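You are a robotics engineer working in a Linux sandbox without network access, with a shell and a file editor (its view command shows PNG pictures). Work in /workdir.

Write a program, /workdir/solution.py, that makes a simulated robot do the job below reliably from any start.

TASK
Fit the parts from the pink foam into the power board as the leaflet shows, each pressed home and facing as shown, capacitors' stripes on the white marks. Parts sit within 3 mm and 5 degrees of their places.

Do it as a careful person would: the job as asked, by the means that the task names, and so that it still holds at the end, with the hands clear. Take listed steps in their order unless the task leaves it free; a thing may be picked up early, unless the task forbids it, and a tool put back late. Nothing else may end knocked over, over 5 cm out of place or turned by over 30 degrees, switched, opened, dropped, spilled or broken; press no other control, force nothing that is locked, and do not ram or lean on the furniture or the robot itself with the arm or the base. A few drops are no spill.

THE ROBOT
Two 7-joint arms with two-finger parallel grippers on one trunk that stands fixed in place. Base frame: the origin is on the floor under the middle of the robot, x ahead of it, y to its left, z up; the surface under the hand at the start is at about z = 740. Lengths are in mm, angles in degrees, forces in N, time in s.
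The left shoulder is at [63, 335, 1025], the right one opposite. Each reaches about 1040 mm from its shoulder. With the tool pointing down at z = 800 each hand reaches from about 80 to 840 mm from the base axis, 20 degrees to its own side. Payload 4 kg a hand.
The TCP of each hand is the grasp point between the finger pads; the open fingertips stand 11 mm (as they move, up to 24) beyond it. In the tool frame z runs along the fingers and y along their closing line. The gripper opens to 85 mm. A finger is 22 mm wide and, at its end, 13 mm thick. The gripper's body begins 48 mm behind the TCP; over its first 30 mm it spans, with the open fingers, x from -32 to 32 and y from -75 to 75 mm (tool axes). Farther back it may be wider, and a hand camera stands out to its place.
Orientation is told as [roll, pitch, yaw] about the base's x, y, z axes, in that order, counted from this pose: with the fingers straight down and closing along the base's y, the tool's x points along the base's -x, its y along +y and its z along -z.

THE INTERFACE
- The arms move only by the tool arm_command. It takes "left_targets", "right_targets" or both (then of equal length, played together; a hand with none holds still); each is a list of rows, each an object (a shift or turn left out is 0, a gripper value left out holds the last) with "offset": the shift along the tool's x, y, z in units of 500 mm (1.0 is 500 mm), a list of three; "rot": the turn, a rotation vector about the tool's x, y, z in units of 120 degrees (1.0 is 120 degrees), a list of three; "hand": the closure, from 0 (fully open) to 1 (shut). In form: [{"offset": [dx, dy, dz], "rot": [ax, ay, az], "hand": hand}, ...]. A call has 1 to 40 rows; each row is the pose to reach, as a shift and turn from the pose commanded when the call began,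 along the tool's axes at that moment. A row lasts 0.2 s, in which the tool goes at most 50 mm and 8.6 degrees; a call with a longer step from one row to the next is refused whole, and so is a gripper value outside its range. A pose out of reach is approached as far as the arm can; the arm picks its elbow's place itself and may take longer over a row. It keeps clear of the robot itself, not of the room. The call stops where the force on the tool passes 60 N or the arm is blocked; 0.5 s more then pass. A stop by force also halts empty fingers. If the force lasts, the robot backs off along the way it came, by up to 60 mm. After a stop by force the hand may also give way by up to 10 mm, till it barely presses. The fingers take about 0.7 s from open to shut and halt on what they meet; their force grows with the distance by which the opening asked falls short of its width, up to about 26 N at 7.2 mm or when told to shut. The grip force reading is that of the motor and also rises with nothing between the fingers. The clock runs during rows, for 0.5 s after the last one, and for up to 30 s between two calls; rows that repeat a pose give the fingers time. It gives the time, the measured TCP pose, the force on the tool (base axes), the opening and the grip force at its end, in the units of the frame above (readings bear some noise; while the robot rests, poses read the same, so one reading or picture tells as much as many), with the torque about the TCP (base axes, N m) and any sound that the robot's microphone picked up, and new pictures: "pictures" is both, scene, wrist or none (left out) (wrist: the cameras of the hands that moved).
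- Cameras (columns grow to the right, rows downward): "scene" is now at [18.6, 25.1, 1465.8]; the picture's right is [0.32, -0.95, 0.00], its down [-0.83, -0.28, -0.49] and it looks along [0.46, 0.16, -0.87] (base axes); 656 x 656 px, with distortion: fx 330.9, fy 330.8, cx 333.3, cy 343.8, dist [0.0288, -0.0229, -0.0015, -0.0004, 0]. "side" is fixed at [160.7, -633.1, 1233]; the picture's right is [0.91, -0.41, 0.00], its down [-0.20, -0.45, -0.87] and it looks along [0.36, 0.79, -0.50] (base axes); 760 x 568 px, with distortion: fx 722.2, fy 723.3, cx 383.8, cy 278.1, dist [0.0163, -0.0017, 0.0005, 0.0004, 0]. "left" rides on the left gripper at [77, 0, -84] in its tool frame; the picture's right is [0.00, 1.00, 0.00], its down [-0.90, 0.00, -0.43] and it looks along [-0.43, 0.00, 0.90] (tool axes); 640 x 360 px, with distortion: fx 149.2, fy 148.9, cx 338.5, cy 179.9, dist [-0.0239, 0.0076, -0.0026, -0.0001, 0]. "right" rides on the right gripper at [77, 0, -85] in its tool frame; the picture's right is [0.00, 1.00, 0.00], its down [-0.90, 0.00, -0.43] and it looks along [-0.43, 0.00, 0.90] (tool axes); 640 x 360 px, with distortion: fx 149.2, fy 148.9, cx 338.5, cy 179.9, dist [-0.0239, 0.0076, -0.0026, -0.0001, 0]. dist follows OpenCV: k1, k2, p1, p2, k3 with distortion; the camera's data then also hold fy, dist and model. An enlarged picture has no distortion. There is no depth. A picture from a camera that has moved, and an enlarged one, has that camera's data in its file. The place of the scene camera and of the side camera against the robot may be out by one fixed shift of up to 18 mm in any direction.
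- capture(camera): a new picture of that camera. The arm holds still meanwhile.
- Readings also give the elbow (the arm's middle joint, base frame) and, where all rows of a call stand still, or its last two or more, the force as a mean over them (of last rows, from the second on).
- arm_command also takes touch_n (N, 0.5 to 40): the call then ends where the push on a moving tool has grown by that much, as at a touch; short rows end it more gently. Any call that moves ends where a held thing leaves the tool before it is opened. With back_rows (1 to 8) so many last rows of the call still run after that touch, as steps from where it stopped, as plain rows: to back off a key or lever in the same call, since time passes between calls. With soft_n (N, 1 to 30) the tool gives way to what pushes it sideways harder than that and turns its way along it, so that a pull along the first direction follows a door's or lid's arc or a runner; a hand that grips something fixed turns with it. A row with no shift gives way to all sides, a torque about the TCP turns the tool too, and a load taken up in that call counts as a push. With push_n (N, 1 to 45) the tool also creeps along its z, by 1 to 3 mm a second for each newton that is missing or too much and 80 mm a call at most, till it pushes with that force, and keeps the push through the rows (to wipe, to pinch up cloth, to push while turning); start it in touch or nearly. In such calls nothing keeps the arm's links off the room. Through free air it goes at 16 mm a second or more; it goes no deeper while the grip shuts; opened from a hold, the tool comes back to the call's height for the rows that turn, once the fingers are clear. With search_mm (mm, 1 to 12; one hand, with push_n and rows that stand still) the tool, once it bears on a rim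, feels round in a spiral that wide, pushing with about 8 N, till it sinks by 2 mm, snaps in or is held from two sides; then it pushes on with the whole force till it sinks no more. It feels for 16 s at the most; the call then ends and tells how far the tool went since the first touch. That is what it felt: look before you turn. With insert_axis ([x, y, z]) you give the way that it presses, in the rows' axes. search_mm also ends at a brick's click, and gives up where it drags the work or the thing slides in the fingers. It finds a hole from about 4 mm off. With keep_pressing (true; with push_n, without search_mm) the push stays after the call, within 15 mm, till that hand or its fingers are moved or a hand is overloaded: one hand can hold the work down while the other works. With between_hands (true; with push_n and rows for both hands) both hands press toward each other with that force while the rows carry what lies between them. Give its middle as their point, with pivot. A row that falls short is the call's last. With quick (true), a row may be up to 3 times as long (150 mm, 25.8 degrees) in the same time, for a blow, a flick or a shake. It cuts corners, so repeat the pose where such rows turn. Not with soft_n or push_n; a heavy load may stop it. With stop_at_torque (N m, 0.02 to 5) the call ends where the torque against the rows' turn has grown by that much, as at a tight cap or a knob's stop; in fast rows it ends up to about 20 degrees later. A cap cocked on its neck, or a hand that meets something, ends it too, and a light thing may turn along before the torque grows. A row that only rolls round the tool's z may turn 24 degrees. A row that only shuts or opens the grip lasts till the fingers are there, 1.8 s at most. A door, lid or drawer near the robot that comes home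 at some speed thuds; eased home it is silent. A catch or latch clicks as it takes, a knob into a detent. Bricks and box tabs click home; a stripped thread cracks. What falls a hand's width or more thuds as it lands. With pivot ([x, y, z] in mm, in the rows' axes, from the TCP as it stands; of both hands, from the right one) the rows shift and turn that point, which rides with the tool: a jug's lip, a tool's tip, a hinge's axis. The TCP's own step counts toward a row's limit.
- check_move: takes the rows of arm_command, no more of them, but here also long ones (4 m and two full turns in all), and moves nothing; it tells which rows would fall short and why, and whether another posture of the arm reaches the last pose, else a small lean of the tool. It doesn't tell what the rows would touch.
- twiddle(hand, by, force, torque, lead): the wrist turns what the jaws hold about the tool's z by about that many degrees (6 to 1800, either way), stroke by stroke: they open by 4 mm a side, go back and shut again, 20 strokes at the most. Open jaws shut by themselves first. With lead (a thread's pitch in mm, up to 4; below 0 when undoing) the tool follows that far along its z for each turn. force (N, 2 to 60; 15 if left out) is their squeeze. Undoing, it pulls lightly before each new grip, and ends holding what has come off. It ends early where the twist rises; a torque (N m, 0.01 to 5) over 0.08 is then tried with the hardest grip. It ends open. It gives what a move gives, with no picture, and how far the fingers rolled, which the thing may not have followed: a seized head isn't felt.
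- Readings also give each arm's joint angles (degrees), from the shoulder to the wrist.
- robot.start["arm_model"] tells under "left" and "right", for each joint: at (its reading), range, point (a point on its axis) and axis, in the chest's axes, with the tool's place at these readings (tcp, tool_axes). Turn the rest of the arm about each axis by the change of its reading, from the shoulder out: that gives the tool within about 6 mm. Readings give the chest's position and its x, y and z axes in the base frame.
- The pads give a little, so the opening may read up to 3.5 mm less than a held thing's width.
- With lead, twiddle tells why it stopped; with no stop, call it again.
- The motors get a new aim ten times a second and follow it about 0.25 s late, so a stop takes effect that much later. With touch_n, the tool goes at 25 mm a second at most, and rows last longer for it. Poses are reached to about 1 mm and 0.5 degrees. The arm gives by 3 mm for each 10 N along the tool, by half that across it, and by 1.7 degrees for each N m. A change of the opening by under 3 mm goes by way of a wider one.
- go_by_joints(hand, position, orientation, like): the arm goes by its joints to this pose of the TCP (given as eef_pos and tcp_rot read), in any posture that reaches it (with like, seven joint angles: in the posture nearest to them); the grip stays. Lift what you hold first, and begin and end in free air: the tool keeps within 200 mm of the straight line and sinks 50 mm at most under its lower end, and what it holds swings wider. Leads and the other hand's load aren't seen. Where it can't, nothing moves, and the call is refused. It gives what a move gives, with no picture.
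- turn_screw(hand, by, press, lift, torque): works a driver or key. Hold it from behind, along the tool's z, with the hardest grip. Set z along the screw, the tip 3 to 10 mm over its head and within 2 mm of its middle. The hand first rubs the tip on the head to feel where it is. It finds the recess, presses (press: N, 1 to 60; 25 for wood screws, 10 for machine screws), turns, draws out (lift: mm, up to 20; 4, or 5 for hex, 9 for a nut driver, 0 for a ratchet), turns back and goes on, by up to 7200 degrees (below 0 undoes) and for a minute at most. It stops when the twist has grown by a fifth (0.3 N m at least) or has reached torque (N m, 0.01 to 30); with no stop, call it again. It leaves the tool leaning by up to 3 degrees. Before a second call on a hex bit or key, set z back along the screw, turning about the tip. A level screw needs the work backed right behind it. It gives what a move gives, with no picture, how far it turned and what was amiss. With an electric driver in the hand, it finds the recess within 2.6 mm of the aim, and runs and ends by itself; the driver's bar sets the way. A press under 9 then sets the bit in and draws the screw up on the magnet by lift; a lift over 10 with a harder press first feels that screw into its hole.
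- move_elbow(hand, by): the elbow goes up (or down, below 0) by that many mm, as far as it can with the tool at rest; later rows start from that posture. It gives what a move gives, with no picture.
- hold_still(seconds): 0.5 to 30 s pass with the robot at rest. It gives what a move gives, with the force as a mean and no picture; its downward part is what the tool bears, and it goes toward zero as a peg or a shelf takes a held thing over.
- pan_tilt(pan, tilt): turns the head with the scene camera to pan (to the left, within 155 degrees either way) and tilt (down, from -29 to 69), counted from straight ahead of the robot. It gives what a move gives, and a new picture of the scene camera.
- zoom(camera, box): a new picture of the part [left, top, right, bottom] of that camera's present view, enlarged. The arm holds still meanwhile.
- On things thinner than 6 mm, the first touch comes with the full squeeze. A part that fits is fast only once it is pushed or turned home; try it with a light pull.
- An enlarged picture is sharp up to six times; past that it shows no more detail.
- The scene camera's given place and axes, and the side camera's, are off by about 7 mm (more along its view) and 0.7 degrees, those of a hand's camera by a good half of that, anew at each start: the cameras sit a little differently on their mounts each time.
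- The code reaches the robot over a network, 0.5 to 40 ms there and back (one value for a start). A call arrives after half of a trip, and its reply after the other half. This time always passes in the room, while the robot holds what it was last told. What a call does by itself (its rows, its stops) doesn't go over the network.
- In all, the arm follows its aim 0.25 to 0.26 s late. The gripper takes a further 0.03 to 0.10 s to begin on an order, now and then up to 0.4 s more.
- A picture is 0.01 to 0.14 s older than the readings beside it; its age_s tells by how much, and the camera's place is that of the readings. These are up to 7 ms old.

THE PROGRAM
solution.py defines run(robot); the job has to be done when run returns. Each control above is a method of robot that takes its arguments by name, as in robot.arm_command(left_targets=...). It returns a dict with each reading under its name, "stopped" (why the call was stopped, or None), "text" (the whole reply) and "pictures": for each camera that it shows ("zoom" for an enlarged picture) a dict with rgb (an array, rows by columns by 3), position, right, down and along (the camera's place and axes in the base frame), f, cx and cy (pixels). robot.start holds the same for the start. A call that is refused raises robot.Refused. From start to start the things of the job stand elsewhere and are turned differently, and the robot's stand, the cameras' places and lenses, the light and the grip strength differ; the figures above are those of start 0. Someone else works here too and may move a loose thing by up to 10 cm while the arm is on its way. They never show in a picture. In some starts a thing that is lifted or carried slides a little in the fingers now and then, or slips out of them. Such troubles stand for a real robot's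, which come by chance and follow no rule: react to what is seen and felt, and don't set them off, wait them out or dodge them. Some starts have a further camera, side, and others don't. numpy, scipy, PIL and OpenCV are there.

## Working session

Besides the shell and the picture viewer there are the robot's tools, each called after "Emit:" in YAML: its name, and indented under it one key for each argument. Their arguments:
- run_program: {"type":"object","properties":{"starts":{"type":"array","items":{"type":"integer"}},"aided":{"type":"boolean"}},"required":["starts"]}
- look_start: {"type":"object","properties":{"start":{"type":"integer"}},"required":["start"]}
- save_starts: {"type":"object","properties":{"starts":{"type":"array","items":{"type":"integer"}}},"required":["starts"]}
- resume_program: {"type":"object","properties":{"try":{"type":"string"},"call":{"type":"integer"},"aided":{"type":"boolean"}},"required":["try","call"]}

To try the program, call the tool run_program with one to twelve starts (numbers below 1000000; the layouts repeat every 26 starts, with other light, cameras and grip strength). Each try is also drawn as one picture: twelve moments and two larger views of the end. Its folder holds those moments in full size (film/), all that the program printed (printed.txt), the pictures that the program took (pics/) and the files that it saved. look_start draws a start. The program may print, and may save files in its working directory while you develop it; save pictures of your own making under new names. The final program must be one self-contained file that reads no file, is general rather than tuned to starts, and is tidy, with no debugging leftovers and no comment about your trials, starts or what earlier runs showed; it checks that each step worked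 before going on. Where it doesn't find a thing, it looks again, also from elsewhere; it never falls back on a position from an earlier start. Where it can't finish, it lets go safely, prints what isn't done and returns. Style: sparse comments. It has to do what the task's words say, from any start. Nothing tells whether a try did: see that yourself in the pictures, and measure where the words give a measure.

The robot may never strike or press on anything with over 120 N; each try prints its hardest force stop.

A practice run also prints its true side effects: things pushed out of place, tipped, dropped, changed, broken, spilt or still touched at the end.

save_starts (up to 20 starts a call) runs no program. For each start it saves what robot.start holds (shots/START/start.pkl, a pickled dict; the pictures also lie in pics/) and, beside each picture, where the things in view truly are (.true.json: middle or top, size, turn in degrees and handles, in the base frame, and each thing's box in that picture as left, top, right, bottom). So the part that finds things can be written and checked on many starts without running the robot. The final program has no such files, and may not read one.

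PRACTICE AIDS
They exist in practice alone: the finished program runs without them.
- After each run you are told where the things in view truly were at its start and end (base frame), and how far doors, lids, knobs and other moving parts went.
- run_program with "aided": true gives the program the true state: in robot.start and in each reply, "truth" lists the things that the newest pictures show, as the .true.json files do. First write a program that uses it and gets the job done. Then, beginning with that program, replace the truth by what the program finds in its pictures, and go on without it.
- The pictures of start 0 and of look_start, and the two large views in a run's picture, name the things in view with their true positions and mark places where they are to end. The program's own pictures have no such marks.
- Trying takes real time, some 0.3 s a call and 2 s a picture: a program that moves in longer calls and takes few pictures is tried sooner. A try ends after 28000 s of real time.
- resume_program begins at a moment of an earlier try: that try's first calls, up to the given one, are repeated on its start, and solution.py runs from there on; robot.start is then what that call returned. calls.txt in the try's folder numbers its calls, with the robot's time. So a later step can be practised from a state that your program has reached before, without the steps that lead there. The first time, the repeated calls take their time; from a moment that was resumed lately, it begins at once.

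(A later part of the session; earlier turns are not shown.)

View /workdir/pics/a.png

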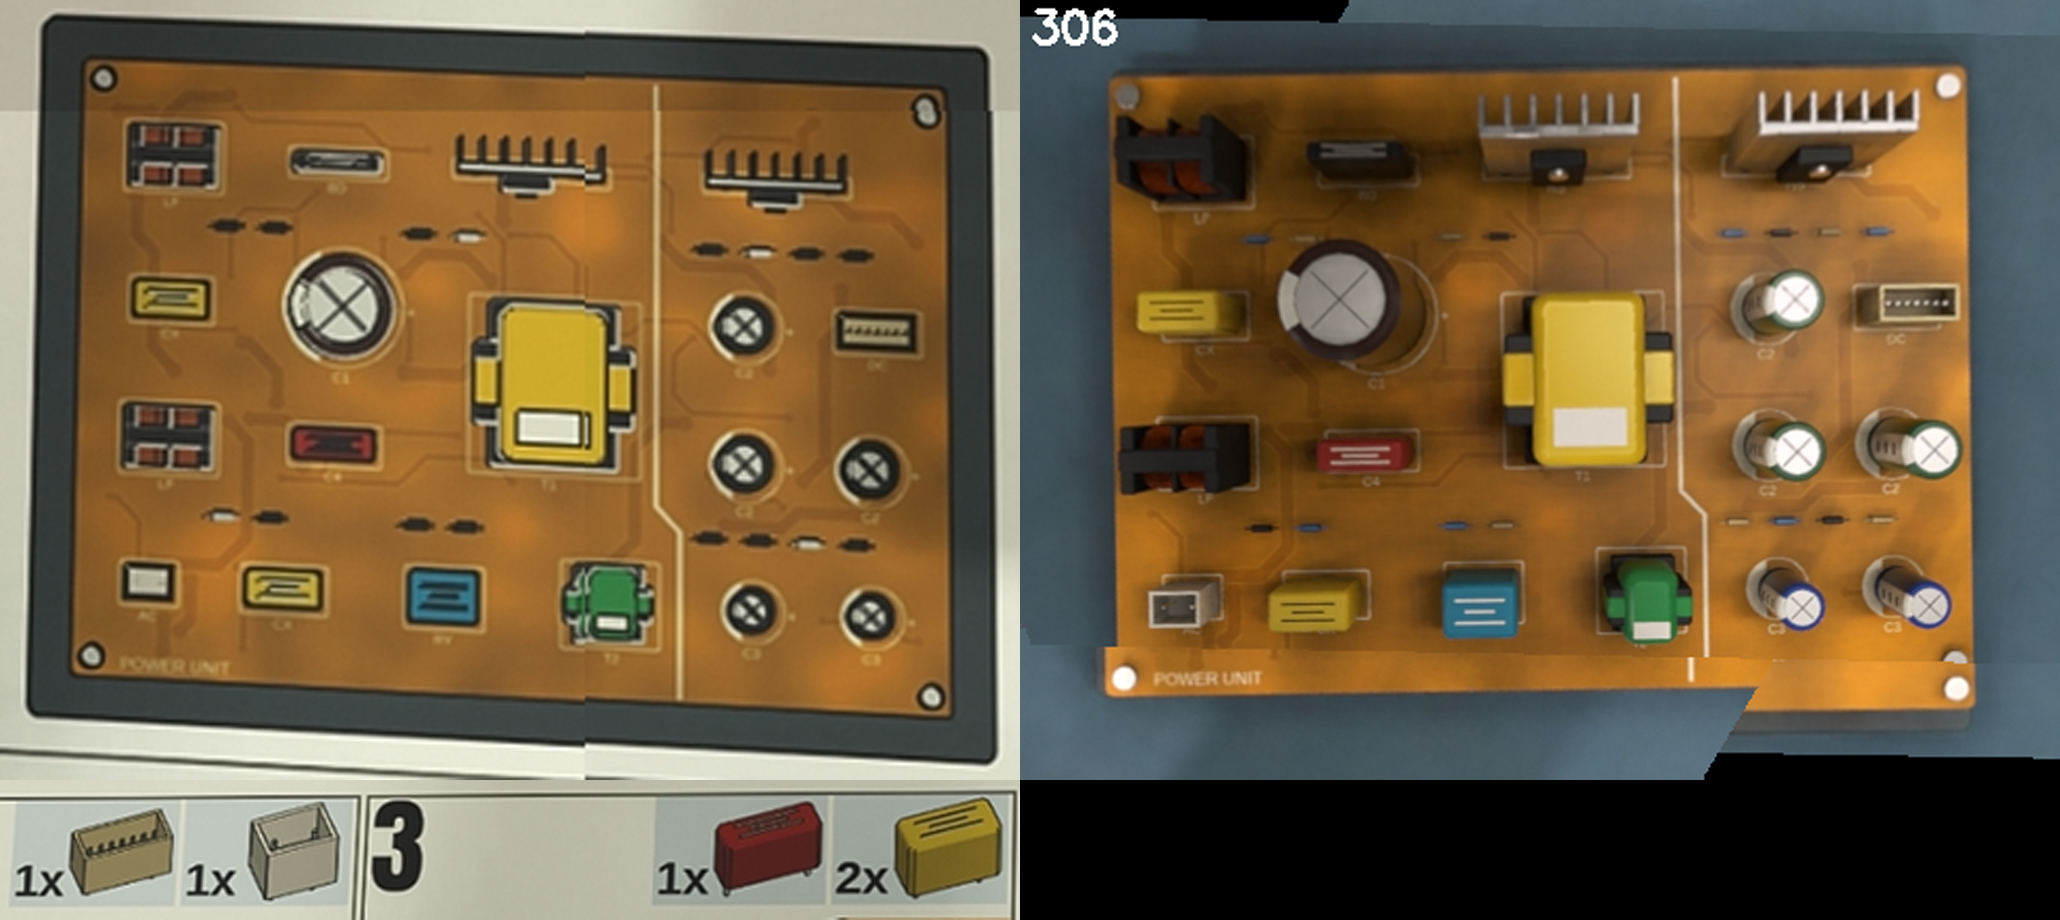

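Emit:
run_program:
  starts: [312,313,314,315,316,317,318,319,320,321,322,323]

```text
start 312: the program ran to its end; ended at 2582 s after 2167 calls; force stops 0; side effects: none; picture: runs/047_start312/film.png
truly, at the start (base frame, mm): bare power board middle [434.0, 380.0, 755.0], turned -143.0 degrees; mains connector middle [585.0, 53.0, 745.0], turned -49.0 degrees; output connector middle [291.0, 68.0, 745.0], turned -157.0 degrees; mains capacitor middle [356.0, -156.0, 759.0], turned -28.0 degrees; mains capacitor middle [554.0, 177.0, 745.0], turned -67.0 degrees; film capacitor middle [310.0, -204.0, 744.0], turned 28.0 degrees; relay middle [593.0, -47.0, 747.0], turned -101.0 degrees; rectifier middle [443.0, 5.0, 760.0], turned -90.0 degrees; electrolytic capacitor middle [520.0, 30.0, 761.0], turned -90.0 degrees; electrolytic capacitor middle [449.0, 145.0, 747.0], turned 79.0 degrees; electrolytic capacitor middle [266.0, 24.0, 748.0], turned 142.0 degrees; electrolytic capacitor middle [307.0, 140.0, 748.0], turned 120.0 degrees; electrolytic capacitor middle [485.0, 166.0, 748.0], turned 96.0 degrees; line choke middle [301.0, -5.0, 749.0], turned -80.0 degrees; line choke middle [366.0, -200.0, 749.0], turned 35.0 degrees; standby transformer middle [551.0, -53.0, 751.0], turned 56.0 degrees
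truly, at the end (base frame, mm): bare power board middle [434.0, 380.0, 755.0], turned -143.0 degrees; mains connector middle [480.0, 492.0, 773.0], turned 37.0 degrees; output connector middle [363.0, 302.0, 773.0], turned -143.0 degrees; mains capacitor middle [449.0, 468.0, 776.0], turned -143.0 degrees; mains capacitor middle [525.0, 423.0, 776.0], turned -143.0 degrees; film capacitor middle [463.0, 426.0, 775.0], turned 37.0 degrees; relay middle [412.0, 441.0, 777.0], turned -143.0 degrees; rectifier middle [512.0, 361.0, 777.0], turned -143.0 degrees; electrolytic capacitor middle [343.0, 389.0, 778.0], turned -143.0 degrees; electrolytic capacitor middle [316.0, 369.0, 778.0], turned -143.0 degrees; electrolytic capacitor middle [341.0, 336.0, 780.0], turned -143.0 degrees; electrolytic capacitor middle [394.0, 325.0, 780.0], turned -143.0 degrees; electrolytic capacitor middle [369.0, 357.0, 780.0], turned -143.0 degrees; line choke middle [293.0, -3.0, 749.0], turned -95.0 degrees; line choke middle [501.0, 455.0, 779.0], turned -143.0 degrees; standby transformer middle [551.0, -53.0, 751.0], turned 56.0 degrees
trying again: the blue capacitor sticks fast
trying again: the blue capacitor has moved
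trying again: the blue capacitor is not where it was seen
trying again: the line choke is not where it was seen
trying again: the line choke is not where it was seen
trying again: no line choke was found
trying again: the line choke is not where it was seen
trying again: no line choke was found
trying again: no line choke was found
trying again: the line choke is not where it was seen
trying again: the line choke is not where it was seen
trying again: no line choke was found
trying again: no line choke was found
trying again: no line choke was found
trying again: no line choke was found
trying again: no line choke was found
trying again: the line choke is not where it was seen
trying again: no line choke was found
trying again: no line choke was found
trying again: the line choke is not where it was seen
trying again: no line choke was found
trying again: the line choke is not where it was seen
trying again: no line choke was found
trying again: no line choke was found
trying again: no line choke was found
trying again: no line choke was found
trying again: no line choke was found
trying again: no line choke was found
trying again: no line choke was found
trying again: the line choke is not where it was seen
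trying again: the line choke is not where it was seen
trying again: the line choke is out of reach
stopped: a step of the leaflet could not be finished
not fitted: line choke, standby transformer, main transformer, heat sink, heat sink, bulk capacitor

start 313: the program ran to its end; ended at 1655 s after 1266 calls; force stops 0; side effects: none; picture: runs/047_start313/film.png
truly, at the start (base frame, mm): bare power board middle [507.0, 209.0, 755.0], turned 87.0 degrees; mains connector middle [531.0, -140.0, 747.0], turned -141.0 degrees; output connector middle [288.0, 83.0, 745.0], turned 129.0 degrees; mains capacitor middle [553.0, -2.0, 745.0], turned 128.0 degrees; mains capacitor middle [278.0, -294.0, 745.0], turned 75.0 degrees; film capacitor middle [357.0, -359.0, 744.0], turned 147.0 degrees; relay middle [464.0, -358.0, 747.0], turned 160.0 degrees; rectifier middle [443.0, -145.0, 760.0], turned -90.0 degrees; electrolytic capacitor middle [264.0, -256.0, 747.0], turned 136.0 degrees; electrolytic capacitor middle [281.0, -78.0, 746.0], turned 62.0 degrees; electrolytic capacitor middle [557.0, -123.0, 748.0], turned 92.0 degrees; electrolytic capacitor middle [290.0, -202.0, 748.0], turned -89.0 degrees; electrolytic capacitor middle [347.0, 90.0, 748.0], turned 46.0 degrees; line choke middle [600.0, -219.0, 749.0], turned -38.0 degrees; line choke middle [272.0, -174.0, 749.0], turned 154.0 degrees; standby transformer middle [487.0, 22.0, 751.0], turned 56.0 degrees
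truly, at the end (base frame, mm): bare power board middle [507.0, 209.0, 755.0], turned 87.0 degrees; mains connector middle [564.0, 102.0, 773.0], turned 87.0 degrees; output connector middle [492.0, 314.0, 773.0], turned 87.0 degrees; mains capacitor middle [566.0, 142.0, 776.0], turned -93.0 degrees; mains capacitor middle [482.0, 112.0, 776.0], turned -93.0 degrees; film capacitor middle [525.0, 157.0, 776.0], turned 87.0 degrees; relay middle [568.0, 187.0, 777.0], turned 87.0 degrees; rectifier middle [443.0, 161.0, 777.0], turned 87.0 degrees; electrolytic capacitor middle [574.0, 308.0, 778.0], turned 87.0 degrees; electrolytic capacitor middle [572.0, 274.0, 778.0], turned 87.0 degrees; electrolytic capacitor middle [490.0, 276.0, 780.0], turned 87.0 degrees; electrolytic capacitor middle [532.0, 309.0, 780.0], turned 87.0 degrees; electrolytic capacitor middle [530.0, 273.0, 780.0], turned 87.0 degrees; line choke middle [440.0, 114.0, 779.0], turned 87.0 degrees; line choke middle [522.0, 109.0, 779.0], turned 87.0 degrees; standby transformer middle [570.0, 233.0, 777.0], turned 87.0 degrees
trying again: the left arm was held up: stopped in row 1 (left hand): the arm was blocked (arm near the robot's body); the commanded pose is now the measured one
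trying again: the mains capacitor has moved
trying again: the mains capacitor is not where it was seen
all parts are fitted

start 314: the program ran to its end; ended at 1783 s after 1266 calls; force stops 0; side effects: none; picture: runs/047_start314/film.png
truly, at the start (base frame, mm): bare power board middle [459.0, 258.0, 755.0], turned 74.0 degrees; mains connector middle [318.0, -354.0, 745.0], turned 167.0 degrees; output connector middle [568.0, 47.0, 745.0], turned -165.0 degrees; mains capacitor middle [327.0, 52.0, 745.0], turned 38.0 degrees; mains capacitor middle [343.0, -288.0, 745.0], turned -170.0 degrees; film capacitor middle [601.0, -12.0, 744.0], turned -12.0 degrees; relay middle [300.0, -156.0, 747.0], turned -134.0 degrees; rectifier middle [443.0, -95.0, 760.0], turned -90.0 degrees; electrolytic capacitor middle [562.0, 13.0, 747.0], turned 114.0 degrees; electrolytic capacitor middle [474.0, -310.0, 747.0], turned -170.0 degrees; electrolytic capacitor middle [491.0, -60.0, 764.0], turned -65.0 degrees; electrolytic capacitor middle [587.0, -288.0, 748.0], turned -123.0 degrees; electrolytic capacitor middle [266.0, -212.0, 748.0], turned 125.0 degrees; line choke middle [549.0, -184.0, 749.0], turned 91.0 degrees; line choke middle [302.0, -22.0, 749.0], turned -72.0 degrees; standby transformer middle [297.0, -243.0, 751.0], turned -59.0 degrees
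truly, at the end (base frame, mm): bare power board middle [459.0, 258.0, 755.0], turned 74.0 degrees; mains connector middle [490.0, 142.0, 773.0], turned -106.0 degrees; output connector middle [468.0, 364.0, 773.0], turned -106.0 degrees; mains capacitor middle [501.0, 179.0, 776.0], turned 74.0 degrees; mains capacitor middle [413.0, 169.0, 776.0], turned 74.0 degrees; film capacitor middle [464.0, 205.0, 775.0], turned 74.0 degrees; relay middle [514.0, 224.0, 777.0], turned -106.0 degrees; rectifier middle [386.0, 227.0, 777.0], turned 74.0 degrees; electrolytic capacitor middle [547.0, 339.0, 778.0], turned 74.0 degrees; electrolytic capacitor middle [537.0, 306.0, 778.0], turned 74.0 degrees; electrolytic capacitor middle [506.0, 350.0, 780.0], turned 74.0 degrees; electrolytic capacitor middle [496.0, 316.0, 780.0], turned 74.0 degrees; electrolytic capacitor middle [458.0, 327.0, 780.0], turned 74.0 degrees; line choke middle [372.0, 181.0, 779.0], turned -106.0 degrees; line choke middle [451.0, 158.0, 779.0], turned 74.0 degrees; standby transformer middle [526.0, 268.0, 777.0], turned 74.0 degrees
all parts are fitted

start 315: the program ran to its end; ended at 1742 s after 1227 calls; force stops 0; side effects: none; picture: runs/047_start315/film.png
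truly, at the start (base frame, mm): bare power board middle [423.0, 320.0, 755.0], turned -173.0 degrees; mains connector middle [299.0, -2.0, 745.0], turned -57.0 degrees; output connector middle [327.0, 84.0, 745.0], turned 47.0 degrees; mains capacitor middle [284.0, -136.0, 745.0], turned 123.0 degrees; mains capacitor middle [477.0, -205.0, 760.0], turned -28.0 degrees; film capacitor middle [586.0, -79.0, 744.0], turned 99.0 degrees; relay middle [337.0, 140.0, 747.0], turned -6.0 degrees; rectifier middle [443.0, -45.0, 760.0], turned -90.0 degrees; electrolytic capacitor middle [547.0, 20.0, 746.0], turned 39.0 degrees; electrolytic capacitor middle [289.0, 127.0, 746.0], turned 31.0 degrees; electrolytic capacitor middle [291.0, 52.0, 748.0], turned -74.0 degrees; electrolytic capacitor middle [289.0, -99.0, 748.0], turned -154.0 degrees; electrolytic capacitor middle [321.0, -309.0, 748.0], turned -139.0 degrees; line choke middle [621.0, 66.0, 749.0], turned -87.0 degrees; line choke middle [567.0, -51.0, 749.0], turned -118.0 degrees; standby transformer middle [411.0, 99.0, 751.0], turned -92.0 degrees
truly, at the end (base frame, mm): bare power board middle [423.0, 320.0, 755.0], turned -173.0 degrees; mains connector middle [519.0, 394.0, 774.0], turned 7.0 degrees; output connector middle [323.0, 287.0, 774.0], turned 7.0 degrees; mains capacitor middle [523.0, 312.0, 776.0], turned -173.0 degrees; mains capacitor middle [479.0, 389.0, 776.0], turned 7.0 degrees; film capacitor middle [471.0, 346.0, 775.0], turned -173.0 degrees; relay middle [434.0, 383.0, 777.0], turned 7.0 degrees; rectifier middle [481.0, 264.0, 777.0], turned -173.0 degrees; electrolytic capacitor middle [349.0, 373.0, 778.0], turned -173.0 degrees; electrolytic capacitor middle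 [315.0, 369.0, 778.0], turned -173.0 degrees; electrolytic capacitor middle [320.0, 327.0, 780.0], turned -173.0 degrees; electrolytic capacitor middle [356.0, 332.0, 780.0], turned -173.0 degrees; electrolytic capacitor middle [360.0, 292.0, 780.0], turned -173.0 degrees; line choke middle [519.0, 351.0, 779.0], turned 7.0 degrees; line choke middle [528.0, 270.0, 779.0], turned -173.0 degrees; standby transformer middle [388.0, 378.0, 777.0], turned -173.0 degrees
all parts are fitted

start 316: the program ran to its end; ended at 1575 s after 1176 calls; force stops 0; side effects: none; picture: runs/047_start316/film.png
truly, at the start (base frame, mm): bare power board middle [459.0, 294.0, 755.0], turned 95.0 degrees; mains connector middle [504.0, 40.0, 745.0], turned -8.0 degrees; output connector middle [486.0, 65.0, 745.0], turned -59.0 degrees; mains capacitor middle [642.0, -143.0, 745.0], turned -15.0 degrees; mains capacitor middle [364.0, 104.0, 745.0], turned -108.0 degrees; film capacitor middle [347.0, -115.0, 744.0], turned 176.0 degrees; relay middle [317.0, -3.0, 747.0], turned 144.0 degrees; rectifier middle [493.0, -95.0, 760.0], turned -90.0 degrees; electrolytic capacitor middle [402.0, 114.0, 747.0], turned 9.0 degrees; electrolytic capacitor middle [649.0, -78.0, 747.0], turned -45.0 degrees; electrolytic capacitor middle [344.0, 58.0, 748.0], turned -84.0 degrees; electrolytic capacitor middle [387.0, 14.0, 763.0], turned -29.0 degrees; electrolytic capacitor middle [344.0, -277.0, 748.0], turned -175.0 degrees; line choke middle [572.0, 37.0, 749.0], turned -180.0 degrees; line choke middle [345.0, -235.0, 749.0], turned 98.0 degrees; standby transformer middle [500.0, -285.0, 751.0], turned -95.0 degrees
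truly, at the end (base frame, mm): bare power board middle [459.0, 294.0, 755.0], turned 95.0 degrees; mains connector middle [530.0, 196.0, 773.0], turned -85.0 degrees; output connector middle [430.0, 395.0, 773.0], turned 95.0 degrees; mains capacitor middle [448.0, 195.0, 776.0], turned -85.0 degrees; mains capacitor middle [526.0, 235.0, 776.0], turned 95.0 degrees; film capacitor middle [483.0, 246.0, 775.0], turned -85.0 degrees; relay middle [522.0, 281.0, 777.0], turned -85.0 degrees; rectifier middle [402.0, 238.0, 777.0], turned -85.0 degrees; electrolytic capacitor middle [515.0, 367.0, 778.0], turned 95.0 degrees; electrolytic capacitor middle [512.0, 401.0, 778.0], turned 95.0 degrees; electrolytic capacitor middle [473.0, 362.0, 780.0], turned 95.0 degrees; electrolytic capacitor middle [433.0, 358.0, 780.0], turned 95.0 degrees; electrolytic capacitor middle [470.0, 397.0, 780.0], turned 95.0 degrees; line choke middle [406.0, 191.0, 779.0], turned 95.0 degrees; line choke middle [488.0, 198.0, 779.0], turned 95.0 degrees; standby transformer middle [518.0, 327.0, 777.0], turned 95.0 degrees
trying again: a part slipped out of the fingers
all parts are fitted

start 317: the program ran to its end; ended at 1612 s after 1145 calls; force stops 0; side effects: none; picture: runs/047_start317/film.png
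truly, at the start (base frame, mm): bare power board middle [455.0, 186.0, 755.0], turned -84.0 degrees; mains connector middle [611.0, -236.0, 745.0], turned 23.0 degrees; output connector middle [315.0, 17.0, 745.0], turned -22.0 degrees; mains capacitor middle [585.0, -164.0, 745.0], turned -143.0 degrees; mains capacitor middle [591.0, -67.0, 745.0], turned 15.0 degrees; film capacitor middle [513.0, -381.0, 744.0], turned -72.0 degrees; relay middle [310.0, -371.0, 747.0], turned 141.0 degrees; rectifier middle [443.0, -145.0, 760.0], turned -90.0 degrees; electrolytic capacitor middle [280.0, -244.0, 747.0], turned 136.0 degrees; electrolytic capacitor middle [536.0, -167.0, 746.0], turned -156.0 degrees; electrolytic capacitor middle [402.0, 20.0, 748.0], turned -77.0 degrees; electrolytic capacitor middle [274.0, 64.0, 748.0], turned 54.0 degrees; electrolytic capacitor middle [546.0, -10.0, 748.0], turned 141.0 degrees; line choke middle [283.0, -176.0, 749.0], turned 26.0 degrees; line choke middle [456.0, -10.0, 749.0], turned 163.0 degrees; standby transformer middle [385.0, -308.0, 760.0], turned 72.0 degrees
truly, at the end (base frame, mm): bare power board middle [455.0, 186.0, 755.0], turned -84.0 degrees; mains connector middle [383.0, 282.0, 773.0], turned 96.0 degrees; output connector middle [485.0, 84.0, 774.0], turned -84.0 degrees; mains capacitor middle [465.0, 285.0, 776.0], turned -84.0 degrees; mains capacitor middle [387.0, 243.0, 776.0], turned 96.0 degrees; film capacitor middle [430.0, 233.0, 775.0], turned -84.0 degrees; relay middle [392.0, 197.0, 777.0], turned -84.0 degrees; rectifier middle [512.0, 241.0, 777.0], turned 96.0 degrees; electrolytic capacitor middle [403.0, 79.0, 777.0], turned -84.0 degrees; electrolytic capacitor middle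 [400.0, 112.0, 778.0], turned -84.0 degrees; electrolytic capacitor middle [445.0, 82.0, 780.0], turned -84.0 degrees; electrolytic capacitor middle [481.0, 122.0, 780.0], turned -84.0 degrees; electrolytic capacitor middle [442.0, 118.0, 780.0], turned -84.0 degrees; line choke middle [426.0, 281.0, 780.0], turned -84.0 degrees; line choke middle [507.0, 290.0, 779.0], turned -84.0 degrees; standby transformer middle [396.0, 152.0, 777.0], turned -84.0 degrees
all parts are fitted

start 318: the program ran to its end; ended at 1490 s after 1138 calls; force stops 0; side effects: none; picture: runs/047_start318/film.png
truly, at the start (base frame, mm): bare power board middle [373.0, 259.0, 755.0], turned -88.0 degrees; mains connector middle [242.0, -33.0, 745.0], turned -127.0 degrees; output connector middle [517.0, -238.0, 745.0], turned 9.0 degrees; mains capacitor middle [474.0, 86.0, 745.0], turned 8.0 degrees; mains capacitor middle [234.0, -215.0, 745.0], turned 115.0 degrees; film capacitor middle [538.0, -166.0, 744.0], turned 178.0 degrees; relay middle [394.0, -281.0, 747.0], turned 88.0 degrees; rectifier middle [393.0, -45.0, 760.0], turned -90.0 degrees; electrolytic capacitor middle [536.0, 108.0, 746.0], turned -172.0 degrees; electrolytic capacitor middle [510.0, -195.0, 747.0], turned -94.0 degrees; electrolytic capacitor middle [239.0, -141.0, 748.0], turned 88.0 degrees; electrolytic capacitor middle [243.0, 30.0, 748.0], turned -94.0 degrees; electrolytic capacitor middle [318.0, -244.0, 748.0], turned -88.0 degrees; line choke middle [357.0, -233.0, 749.0], turned 105.0 degrees; line choke middle [255.0, 64.0, 749.0], turned -171.0 degrees; standby transformer middle [514.0, -110.0, 751.0], turned 89.0 degrees
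truly, at the end (base frame, mm): bare power board middle [373.0, 259.0, 755.0], turned -88.0 degrees; mains connector middle [308.0, 360.0, 773.0], turned -88.0 degrees; output connector middle [397.0, 155.0, 773.0], turned -88.0 degrees; mains capacitor middle [309.0, 320.0, 776.0], turned 92.0 degrees; mains capacitor middle [390.0, 357.0, 776.0], turned 92.0 degrees; film capacitor middle [352.0, 308.0, 775.0], turned 92.0 degrees; relay middle [311.0, 274.0, 777.0], turned -88.0 degrees; rectifier middle [434.0, 311.0, 777.0], turned -88.0 degrees; electrolytic capacitor middle [315.0, 155.0, 778.0], turned -88.0 degrees; electrolytic capacitor middle [314.0, 188.0, 778.0], turned -88.0 degrees; electrolytic capacitor middle [356.0, 192.0, 780.0], turned -88.0 degrees; electrolytic capacitor middle [357.0, 156.0, 780.0], turned -88.0 degrees; electrolytic capacitor middle [396.0, 193.0, 780.0], turned -88.0 degrees; line choke middle [350.0, 356.0, 779.0], turned -88.0 degrees; line choke middle [432.0, 359.0, 780.0], turned -88.0 degrees; standby transformer middle [313.0, 229.0, 777.0], turned -88.0 degrees
all parts are fitted

start 319: the program ran to its end; ended at 1619 s after 1203 calls; force stops 0; side effects: none; picture: runs/047_start319/film.png
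truly, at the start (base frame, mm): bare power board middle [409.0, 297.0, 755.0], turned -174.0 degrees; mains connector middle [238.0, -148.0, 745.0], turned -136.0 degrees; output connector middle [237.0, 57.0, 745.0], turned -73.0 degrees; mains capacitor middle [353.0, -45.0, 759.0], turned -90.0 degrees; mains capacitor middle [312.0, -264.0, 745.0], turned 163.0 degrees; film capacitor middle [482.0, 86.0, 744.0], turned 3.0 degrees; relay middle [353.0, -225.0, 747.0], turned -19.0 degrees; rectifier middle [393.0, -45.0, 760.0], turned -90.0 degrees; electrolytic capacitor middle [545.0, 145.0, 747.0], turned -30.0 degrees; electrolytic capacitor middle [247.0, 108.0, 746.0], turned 84.0 degrees; electrolytic capacitor middle [283.0, 137.0, 748.0], turned 134.0 degrees; electrolytic capacitor middle [287.0, -237.0, 748.0], turned 160.0 degrees; electrolytic capacitor middle [220.0, -84.0, 748.0], turned 109.0 degrees; line choke middle [524.0, 80.0, 749.0], turned -1.0 degrees; line choke middle [550.0, -52.0, 749.0], turned 10.0 degrees; standby transformer middle [425.0, -218.0, 751.0], turned 13.0 degrees
truly, at the end (base frame, mm): bare power board middle [409.0, 297.0, 755.0], turned -174.0 degrees; mains connector middle [506.0, 370.0, 774.0], turned 6.0 degrees; output connector middle [307.0, 267.0, 773.0], turned -174.0 degrees; mains capacitor middle [466.0, 366.0, 776.0], turned 6.0 degrees; mains capacitor middle [509.0, 288.0, 776.0], turned -174.0 degrees; film capacitor middle [457.0, 323.0, 775.0], turned 6.0 degrees; relay middle [420.0, 361.0, 777.0], turned -174.0 degrees; rectifier middle [465.0, 241.0, 777.0], turned 6.0 degrees; electrolytic capacitor middle [301.0, 348.0, 778.0], turned -174.0 degrees; electrolytic capacitor middle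 [335.0, 352.0, 778.0], turned -174.0 degrees; electrolytic capacitor middle [346.0, 271.0, 780.0], turned -174.0 degrees; electrolytic capacitor middle [342.0, 310.0, 780.0], turned -174.0 degrees; electrolytic capacitor middle [306.0, 307.0, 780.0], turned -174.0 degrees; line choke middle [505.0, 328.0, 779.0], turned 6.0 degrees; line choke middle [514.0, 246.0, 779.0], turned 6.0 degrees; standby transformer middle [375.0, 356.0, 777.0], turned -174.0 degrees
trying again: the fingers did not close on the film capacitor as planned
trying again: the film capacitor is not where it was seen
all parts are fitted

start 320: the program ran to its end; ended at 1989 s after 1442 calls; force stops 0; side effects: none; picture: runs/047_start320/film.png
truly, at the start (base frame, mm): bare power board middle [399.0, 240.0, 755.0], turned -16.0 degrees; mains connector middle [423.0, -298.0, 745.0], turned 159.0 degrees; output connector middle [222.0, -128.0, 745.0], turned 5.0 degrees; mains capacitor middle [302.0, 46.0, 745.0], turned -95.0 degrees; mains capacitor middle [487.0, -173.0, 745.0], turned 57.0 degrees; film capacitor middle [293.0, -298.0, 744.0], turned 128.0 degrees; relay middle [538.0, -112.0, 747.0], turned 1.0 degrees; rectifier middle [393.0, -95.0, 760.0], turned -90.0 degrees; electrolytic capacitor middle [511.0, -41.0, 746.0], turned 91.0 degrees; electrolytic capacitor middle [348.0, -261.0, 754.0], turned -40.0 degrees; electrolytic capacitor middle [505.0, -25.0, 748.0], turned 114.0 degrees; electrolytic capacitor middle [234.0, -13.0, 748.0], turned 8.0 degrees; electrolytic capacitor middle [499.0, -108.0, 748.0], turned 15.0 degrees; line choke middle [534.0, -62.0, 749.0], turned -43.0 degrees; line choke middle [348.0, -347.0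, 749.0], turned -94.0 degrees; standby transformer middle [480.0, 31.0, 751.0], turned 172.0 degrees
truly, at the end (base frame, mm): bare power board middle [399.0, 240.0, 755.0], turned -16.0 degrees; mains connector middle [284.0, 208.0, 773.0], turned -16.0 degrees; output connector middle [505.0, 231.0, 773.0], turned 164.0 degrees; mains capacitor middle [311.0, 286.0, 776.0], turned -16.0 degrees; mains capacitor middle [321.0, 198.0, 776.0], turned -16.0 degrees; film capacitor middle [346.0, 235.0, 775.0], turned -16.0 degrees; relay middle [366.0, 185.0, 777.0], turned -16.0 degrees; rectifier middle [369.0, 313.0, 777.0], turned 164.0 degrees; electrolytic capacitor middle [481.0, 153.0, 778.0], turned -16.0 degrees; electrolytic capacitor middle [448.0, 162.0, 778.0], turned -16.0 degrees; electrolytic capacitor middle [457.0, 203.0, 780.0], turned -16.0 degrees; electrolytic capacitor middle [493.0, 193.0, 780.0], turned -16.0 degrees; electrolytic capacitor middle [469.0, 242.0, 780.0], turned -16.0 degrees; line choke middle [322.0, 327.0, 779.0], turned -16.0 degrees; line choke middle [300.0, 248.0, 779.0], turned -16.0 degrees; standby transformer middle [410.0, 173.0, 777.0], turned -16.0 degrees
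trying again: a part slipped out of the fingers
trying again: the heat sink is not where it was seen
trying again: the heat sink is out of reach
trying again: the heat sink is out of reach
all parts are fitted

start 321: the program ran to its end; ended at 1935 s after 1342 calls; force stops 0; side effects: none; picture: runs/047_start321/film.png
truly, at the start (base frame, mm): bare power board middle [662.0, 229.0, 755.0], turned -72.0 degrees; mains connector middle [478.0, -227.0, 745.0], turned -31.0 degrees; output connector middle [549.0, 28.0, 745.0], turned 81.0 degrees; mains capacitor middle [775.0, -73.0, 745.0], turned -112.0 degrees; mains capacitor middle [486.0, -11.0, 745.0], turned -150.0 degrees; film capacitor middle [509.0, -198.0, 744.0], turned 89.0 degrees; relay middle [541.0, -409.0, 747.0], turned -80.0 degrees; rectifier middle [643.0, -146.0, 760.0], turned -90.0 degrees; electrolytic capacitor middle [489.0, -93.0, 746.0], turned -14.0 degrees; electrolytic capacitor middle [472.0, -82.0, 746.0], turned 160.0 degrees; electrolytic capacitor middle [474.0, -204.0, 748.0], turned 56.0 degrees; electrolytic capacitor middle [590.0, -19.0, 748.0], turned 5.0 degrees; electrolytic capacitor middle [745.0, -269.0, 748.0], turned -136.0 degrees; line choke middle [727.0, -204.0, 763.0], turned -162.0 degrees; line choke middle [742.0, 34.0, 749.0], turned -78.0 degrees; standby transformer middle [525.0, 34.0, 751.0], turned -68.0 degrees
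truly, at the end (base frame, mm): bare power board middle [662.0, 229.0, 755.0], turned -72.0 degrees; mains connector middle [571.0, 309.0, 774.0], turned 108.0 degrees; output connector middle [712.0, 136.0, 773.0], turned 108.0 degrees; mains capacitor middle [650.0, 328.0, 776.0], turned -72.0 degrees; mains capacitor middle [583.0, 270.0, 776.0], turned 108.0 degrees; film capacitor middle [627.0, 270.0, 775.0], turned 108.0 degrees; relay middle [597.0, 227.0, 777.0], turned 108.0 degrees; rectifier middle [705.0, 296.0, 777.0], turned -72.0 degrees; electrolytic capacitor middle [624.0, 145.0, 778.0], turned -72.0 degrees; electrolytic capacitor middle [634.0, 112.0, 778.0], turned -72.0 degrees; electrolytic capacitor middle [701.0, 172.0, 780.0], turned -72.0 degrees; electrolytic capacitor middle [663.0, 160.0, 780.0], turned -72.0 degrees; electrolytic capacitor middle [674.0, 125.0, 780.0], turned -72.0 degrees; line choke middle [691.0, 341.0, 779.0], turned -72.0 degrees; line choke middle [612.0, 316.0, 779.0], turned 108.0 degrees; standby transformer middle [611.0, 183.0, 777.0], turned -72.0 degrees
all parts are fitted

start 322: the program ran to its end; ended at 1973 s after 1392 calls; force stops 0; side effects: none; picture: runs/047_start322/film.png
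truly, at the start (base frame, mm): bare power board middle [348.0, 244.0, 755.0], turned 0.0 degrees; mains connector middle [361.0, -285.0, 745.0], turned 163.0 degrees; output connector middle [512.0, -344.0, 745.0], turned -169.0 degrees; mains capacitor middle [525.0, 25.0, 745.0], turned 55.0 degrees; mains capacitor middle [269.0, -36.0, 759.0], turned 152.0 degrees; film capacitor middle [242.0, -115.0, 744.0], turned 20.0 degrees; relay middle [353.0, -82.0, 760.0], turned 78.0 degrees; rectifier middle [393.0, -95.0, 760.0], turned -90.0 degrees; electrolytic capacitor middle [249.0, -166.0, 746.0], turned 142.0 degrees; electrolytic capacitor middle [516.0, 92.0, 747.0], turned 39.0 degrees; electrolytic capacitor middle [353.0, -129.0, 764.0], turned 115.0 degrees; electrolytic capacitor middle [346.0, 58.0, 748.0], turned 107.0 degrees; electrolytic capacitor middle [301.0, -291.0, 748.0], turned -30.0 degrees; line choke middle [501.0, -151.0, 749.0], turned 96.0 degrees; line choke middle [535.0, -183.0, 749.0], turned -73.0 degrees; standby transformer middle [226.0, 87.0, 751.0], turned 29.0 degrees
truly, at the end (base frame, mm): bare power board middle [348.0, 244.0, 755.0], turned 0.0 degrees; mains connector middle [246.0, 181.0, 773.0], turned -180.0 degrees; output connector middle [452.0, 265.0, 773.0], turned 0.0 degrees; mains capacitor middle [250.0, 263.0, 776.0], turned 0.0 degrees; mains capacitor middle [284.0, 181.0, 776.0], turned 0.0 degrees; film capacitor middle [298.0, 223.0, 775.0], turned 0.0 degrees; relay middle [331.0, 182.0, 777.0], turned 0.0 degrees; rectifier middle [297.0, 305.0, 777.0], turned 0.0 degrees; electrolytic capacitor middle [417.0, 182.0, 778.0], turned 0.0 degrees; electrolytic capacitor middle [451.0, 183.0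, 778.0], turned 0.0 degrees; electrolytic capacitor middle [414.0, 264.0, 780.0], turned 0.0 degrees; electrolytic capacitor middle [414.0, 224.0, 780.0], turned 0.0 degrees; electrolytic capacitor middle [450.0, 225.0, 780.0], turned 0.0 degrees; line choke middle [250.0, 223.0, 779.0], turned -180.0 degrees; line choke middle [249.0, 305.0, 779.0], turned -180.0 degrees; standby transformer middle [376.0, 182.0, 777.0], turned 0.0 degrees
trying again: the fingers did not close on the output connector as planned
trying again: the output connector is not where it was seen
trying again: the relay sticks fast
all parts are fitted

start 323: the program ran to its end; ended at 2370 s after 1586 calls; force stops 0; side effects: none; picture: runs/047_start323/film.png
truly, at the start (base frame, mm): bare power board middle [353.0, 250.0, 755.0], turned -107.0 degrees; mains connector middle [353.0, -244.0, 757.0], turned -114.0 degrees; output connector middle [545.0, -105.0, 745.0], turned -126.0 degrees; mains capacitor middle [542.0, -31.0, 745.0], turned 62.0 degrees; mains capacitor middle [244.0, -154.0, 745.0], turned -83.0 degrees; film capacitor middle [288.0, -309.0, 744.0], turned -19.0 degrees; relay middle [358.0, 60.0, 747.0], turned 107.0 degrees; rectifier middle [393.0, -95.0, 760.0], turned -90.0 degrees; electrolytic capacitor middle [265.0, 43.0, 746.0], turned -148.0 degrees; electrolytic capacitor middle [508.0, -241.0, 746.0], turned -94.0 degrees; electrolytic capacitor middle [490.0, 34.0, 748.0], turned 154.0 degrees; electrolytic capacitor middle [229.0, -240.0, 748.0], turned 2.0 degrees; electrolytic capacitor middle [489.0, -16.0, 748.0], turned 92.0 degrees; line choke middle [235.0, -84.0, 749.0], turned -81.0 degrees; line choke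 middle [346.0, 17.0, 764.0], turned 152.0 degrees; standby transformer middle [234.0, -40.0, 751.0], turned 157.0 degrees
truly, at the end (base frame, mm): bare power board middle [353.0, 250.0, 755.0], turned -107.0 degrees; mains connector middle [324.0, 367.0, 773.0], turned 73.0 degrees; output connector middle [342.0, 144.0, 774.0], turned -107.0 degrees; mains capacitor middle [401.0, 338.0, 776.0], turned -107.0 degrees; mains capacitor middle [312.0, 330.0, 776.0], turned 73.0 degrees; film capacitor middle [349.0, 304.0, 776.0], turned 73.0 degrees; relay middle [299.0, 285.0, 777.0], turned -107.0 degrees; rectifier middle [427.0, 280.0, 777.0], turned 73.0 degrees; electrolytic capacitor middle [264.0, 170.0, 778.0], turned -107.0 degrees; electrolytic capacitor middle [274.0, 203.0, 777.0], turned -107.0 degrees; electrolytic capacitor middle [304.0, 158.0, 780.0], turned -107.0 degrees; electrolytic capacitor middle [315.0, 193.0, 780.0], turned -107.0 degrees; electrolytic capacitor middle [353.0, 181.0, 780.0], turned -107.0 degrees; line choke middle [362.0, 349.0, 779.0], turned 73.0 degrees; line choke middle [441.0, 326.0, 779.0], turned -107.0 degrees; standby transformer middle [286.0, 242.0, 777.0], turned -107.0 degrees
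trying again: the mains connector sticks fast
trying again: the left arm found no way
trying again: the line choke is not where it was seen
trying again: the left arm was held up: None
all parts are fitted
```

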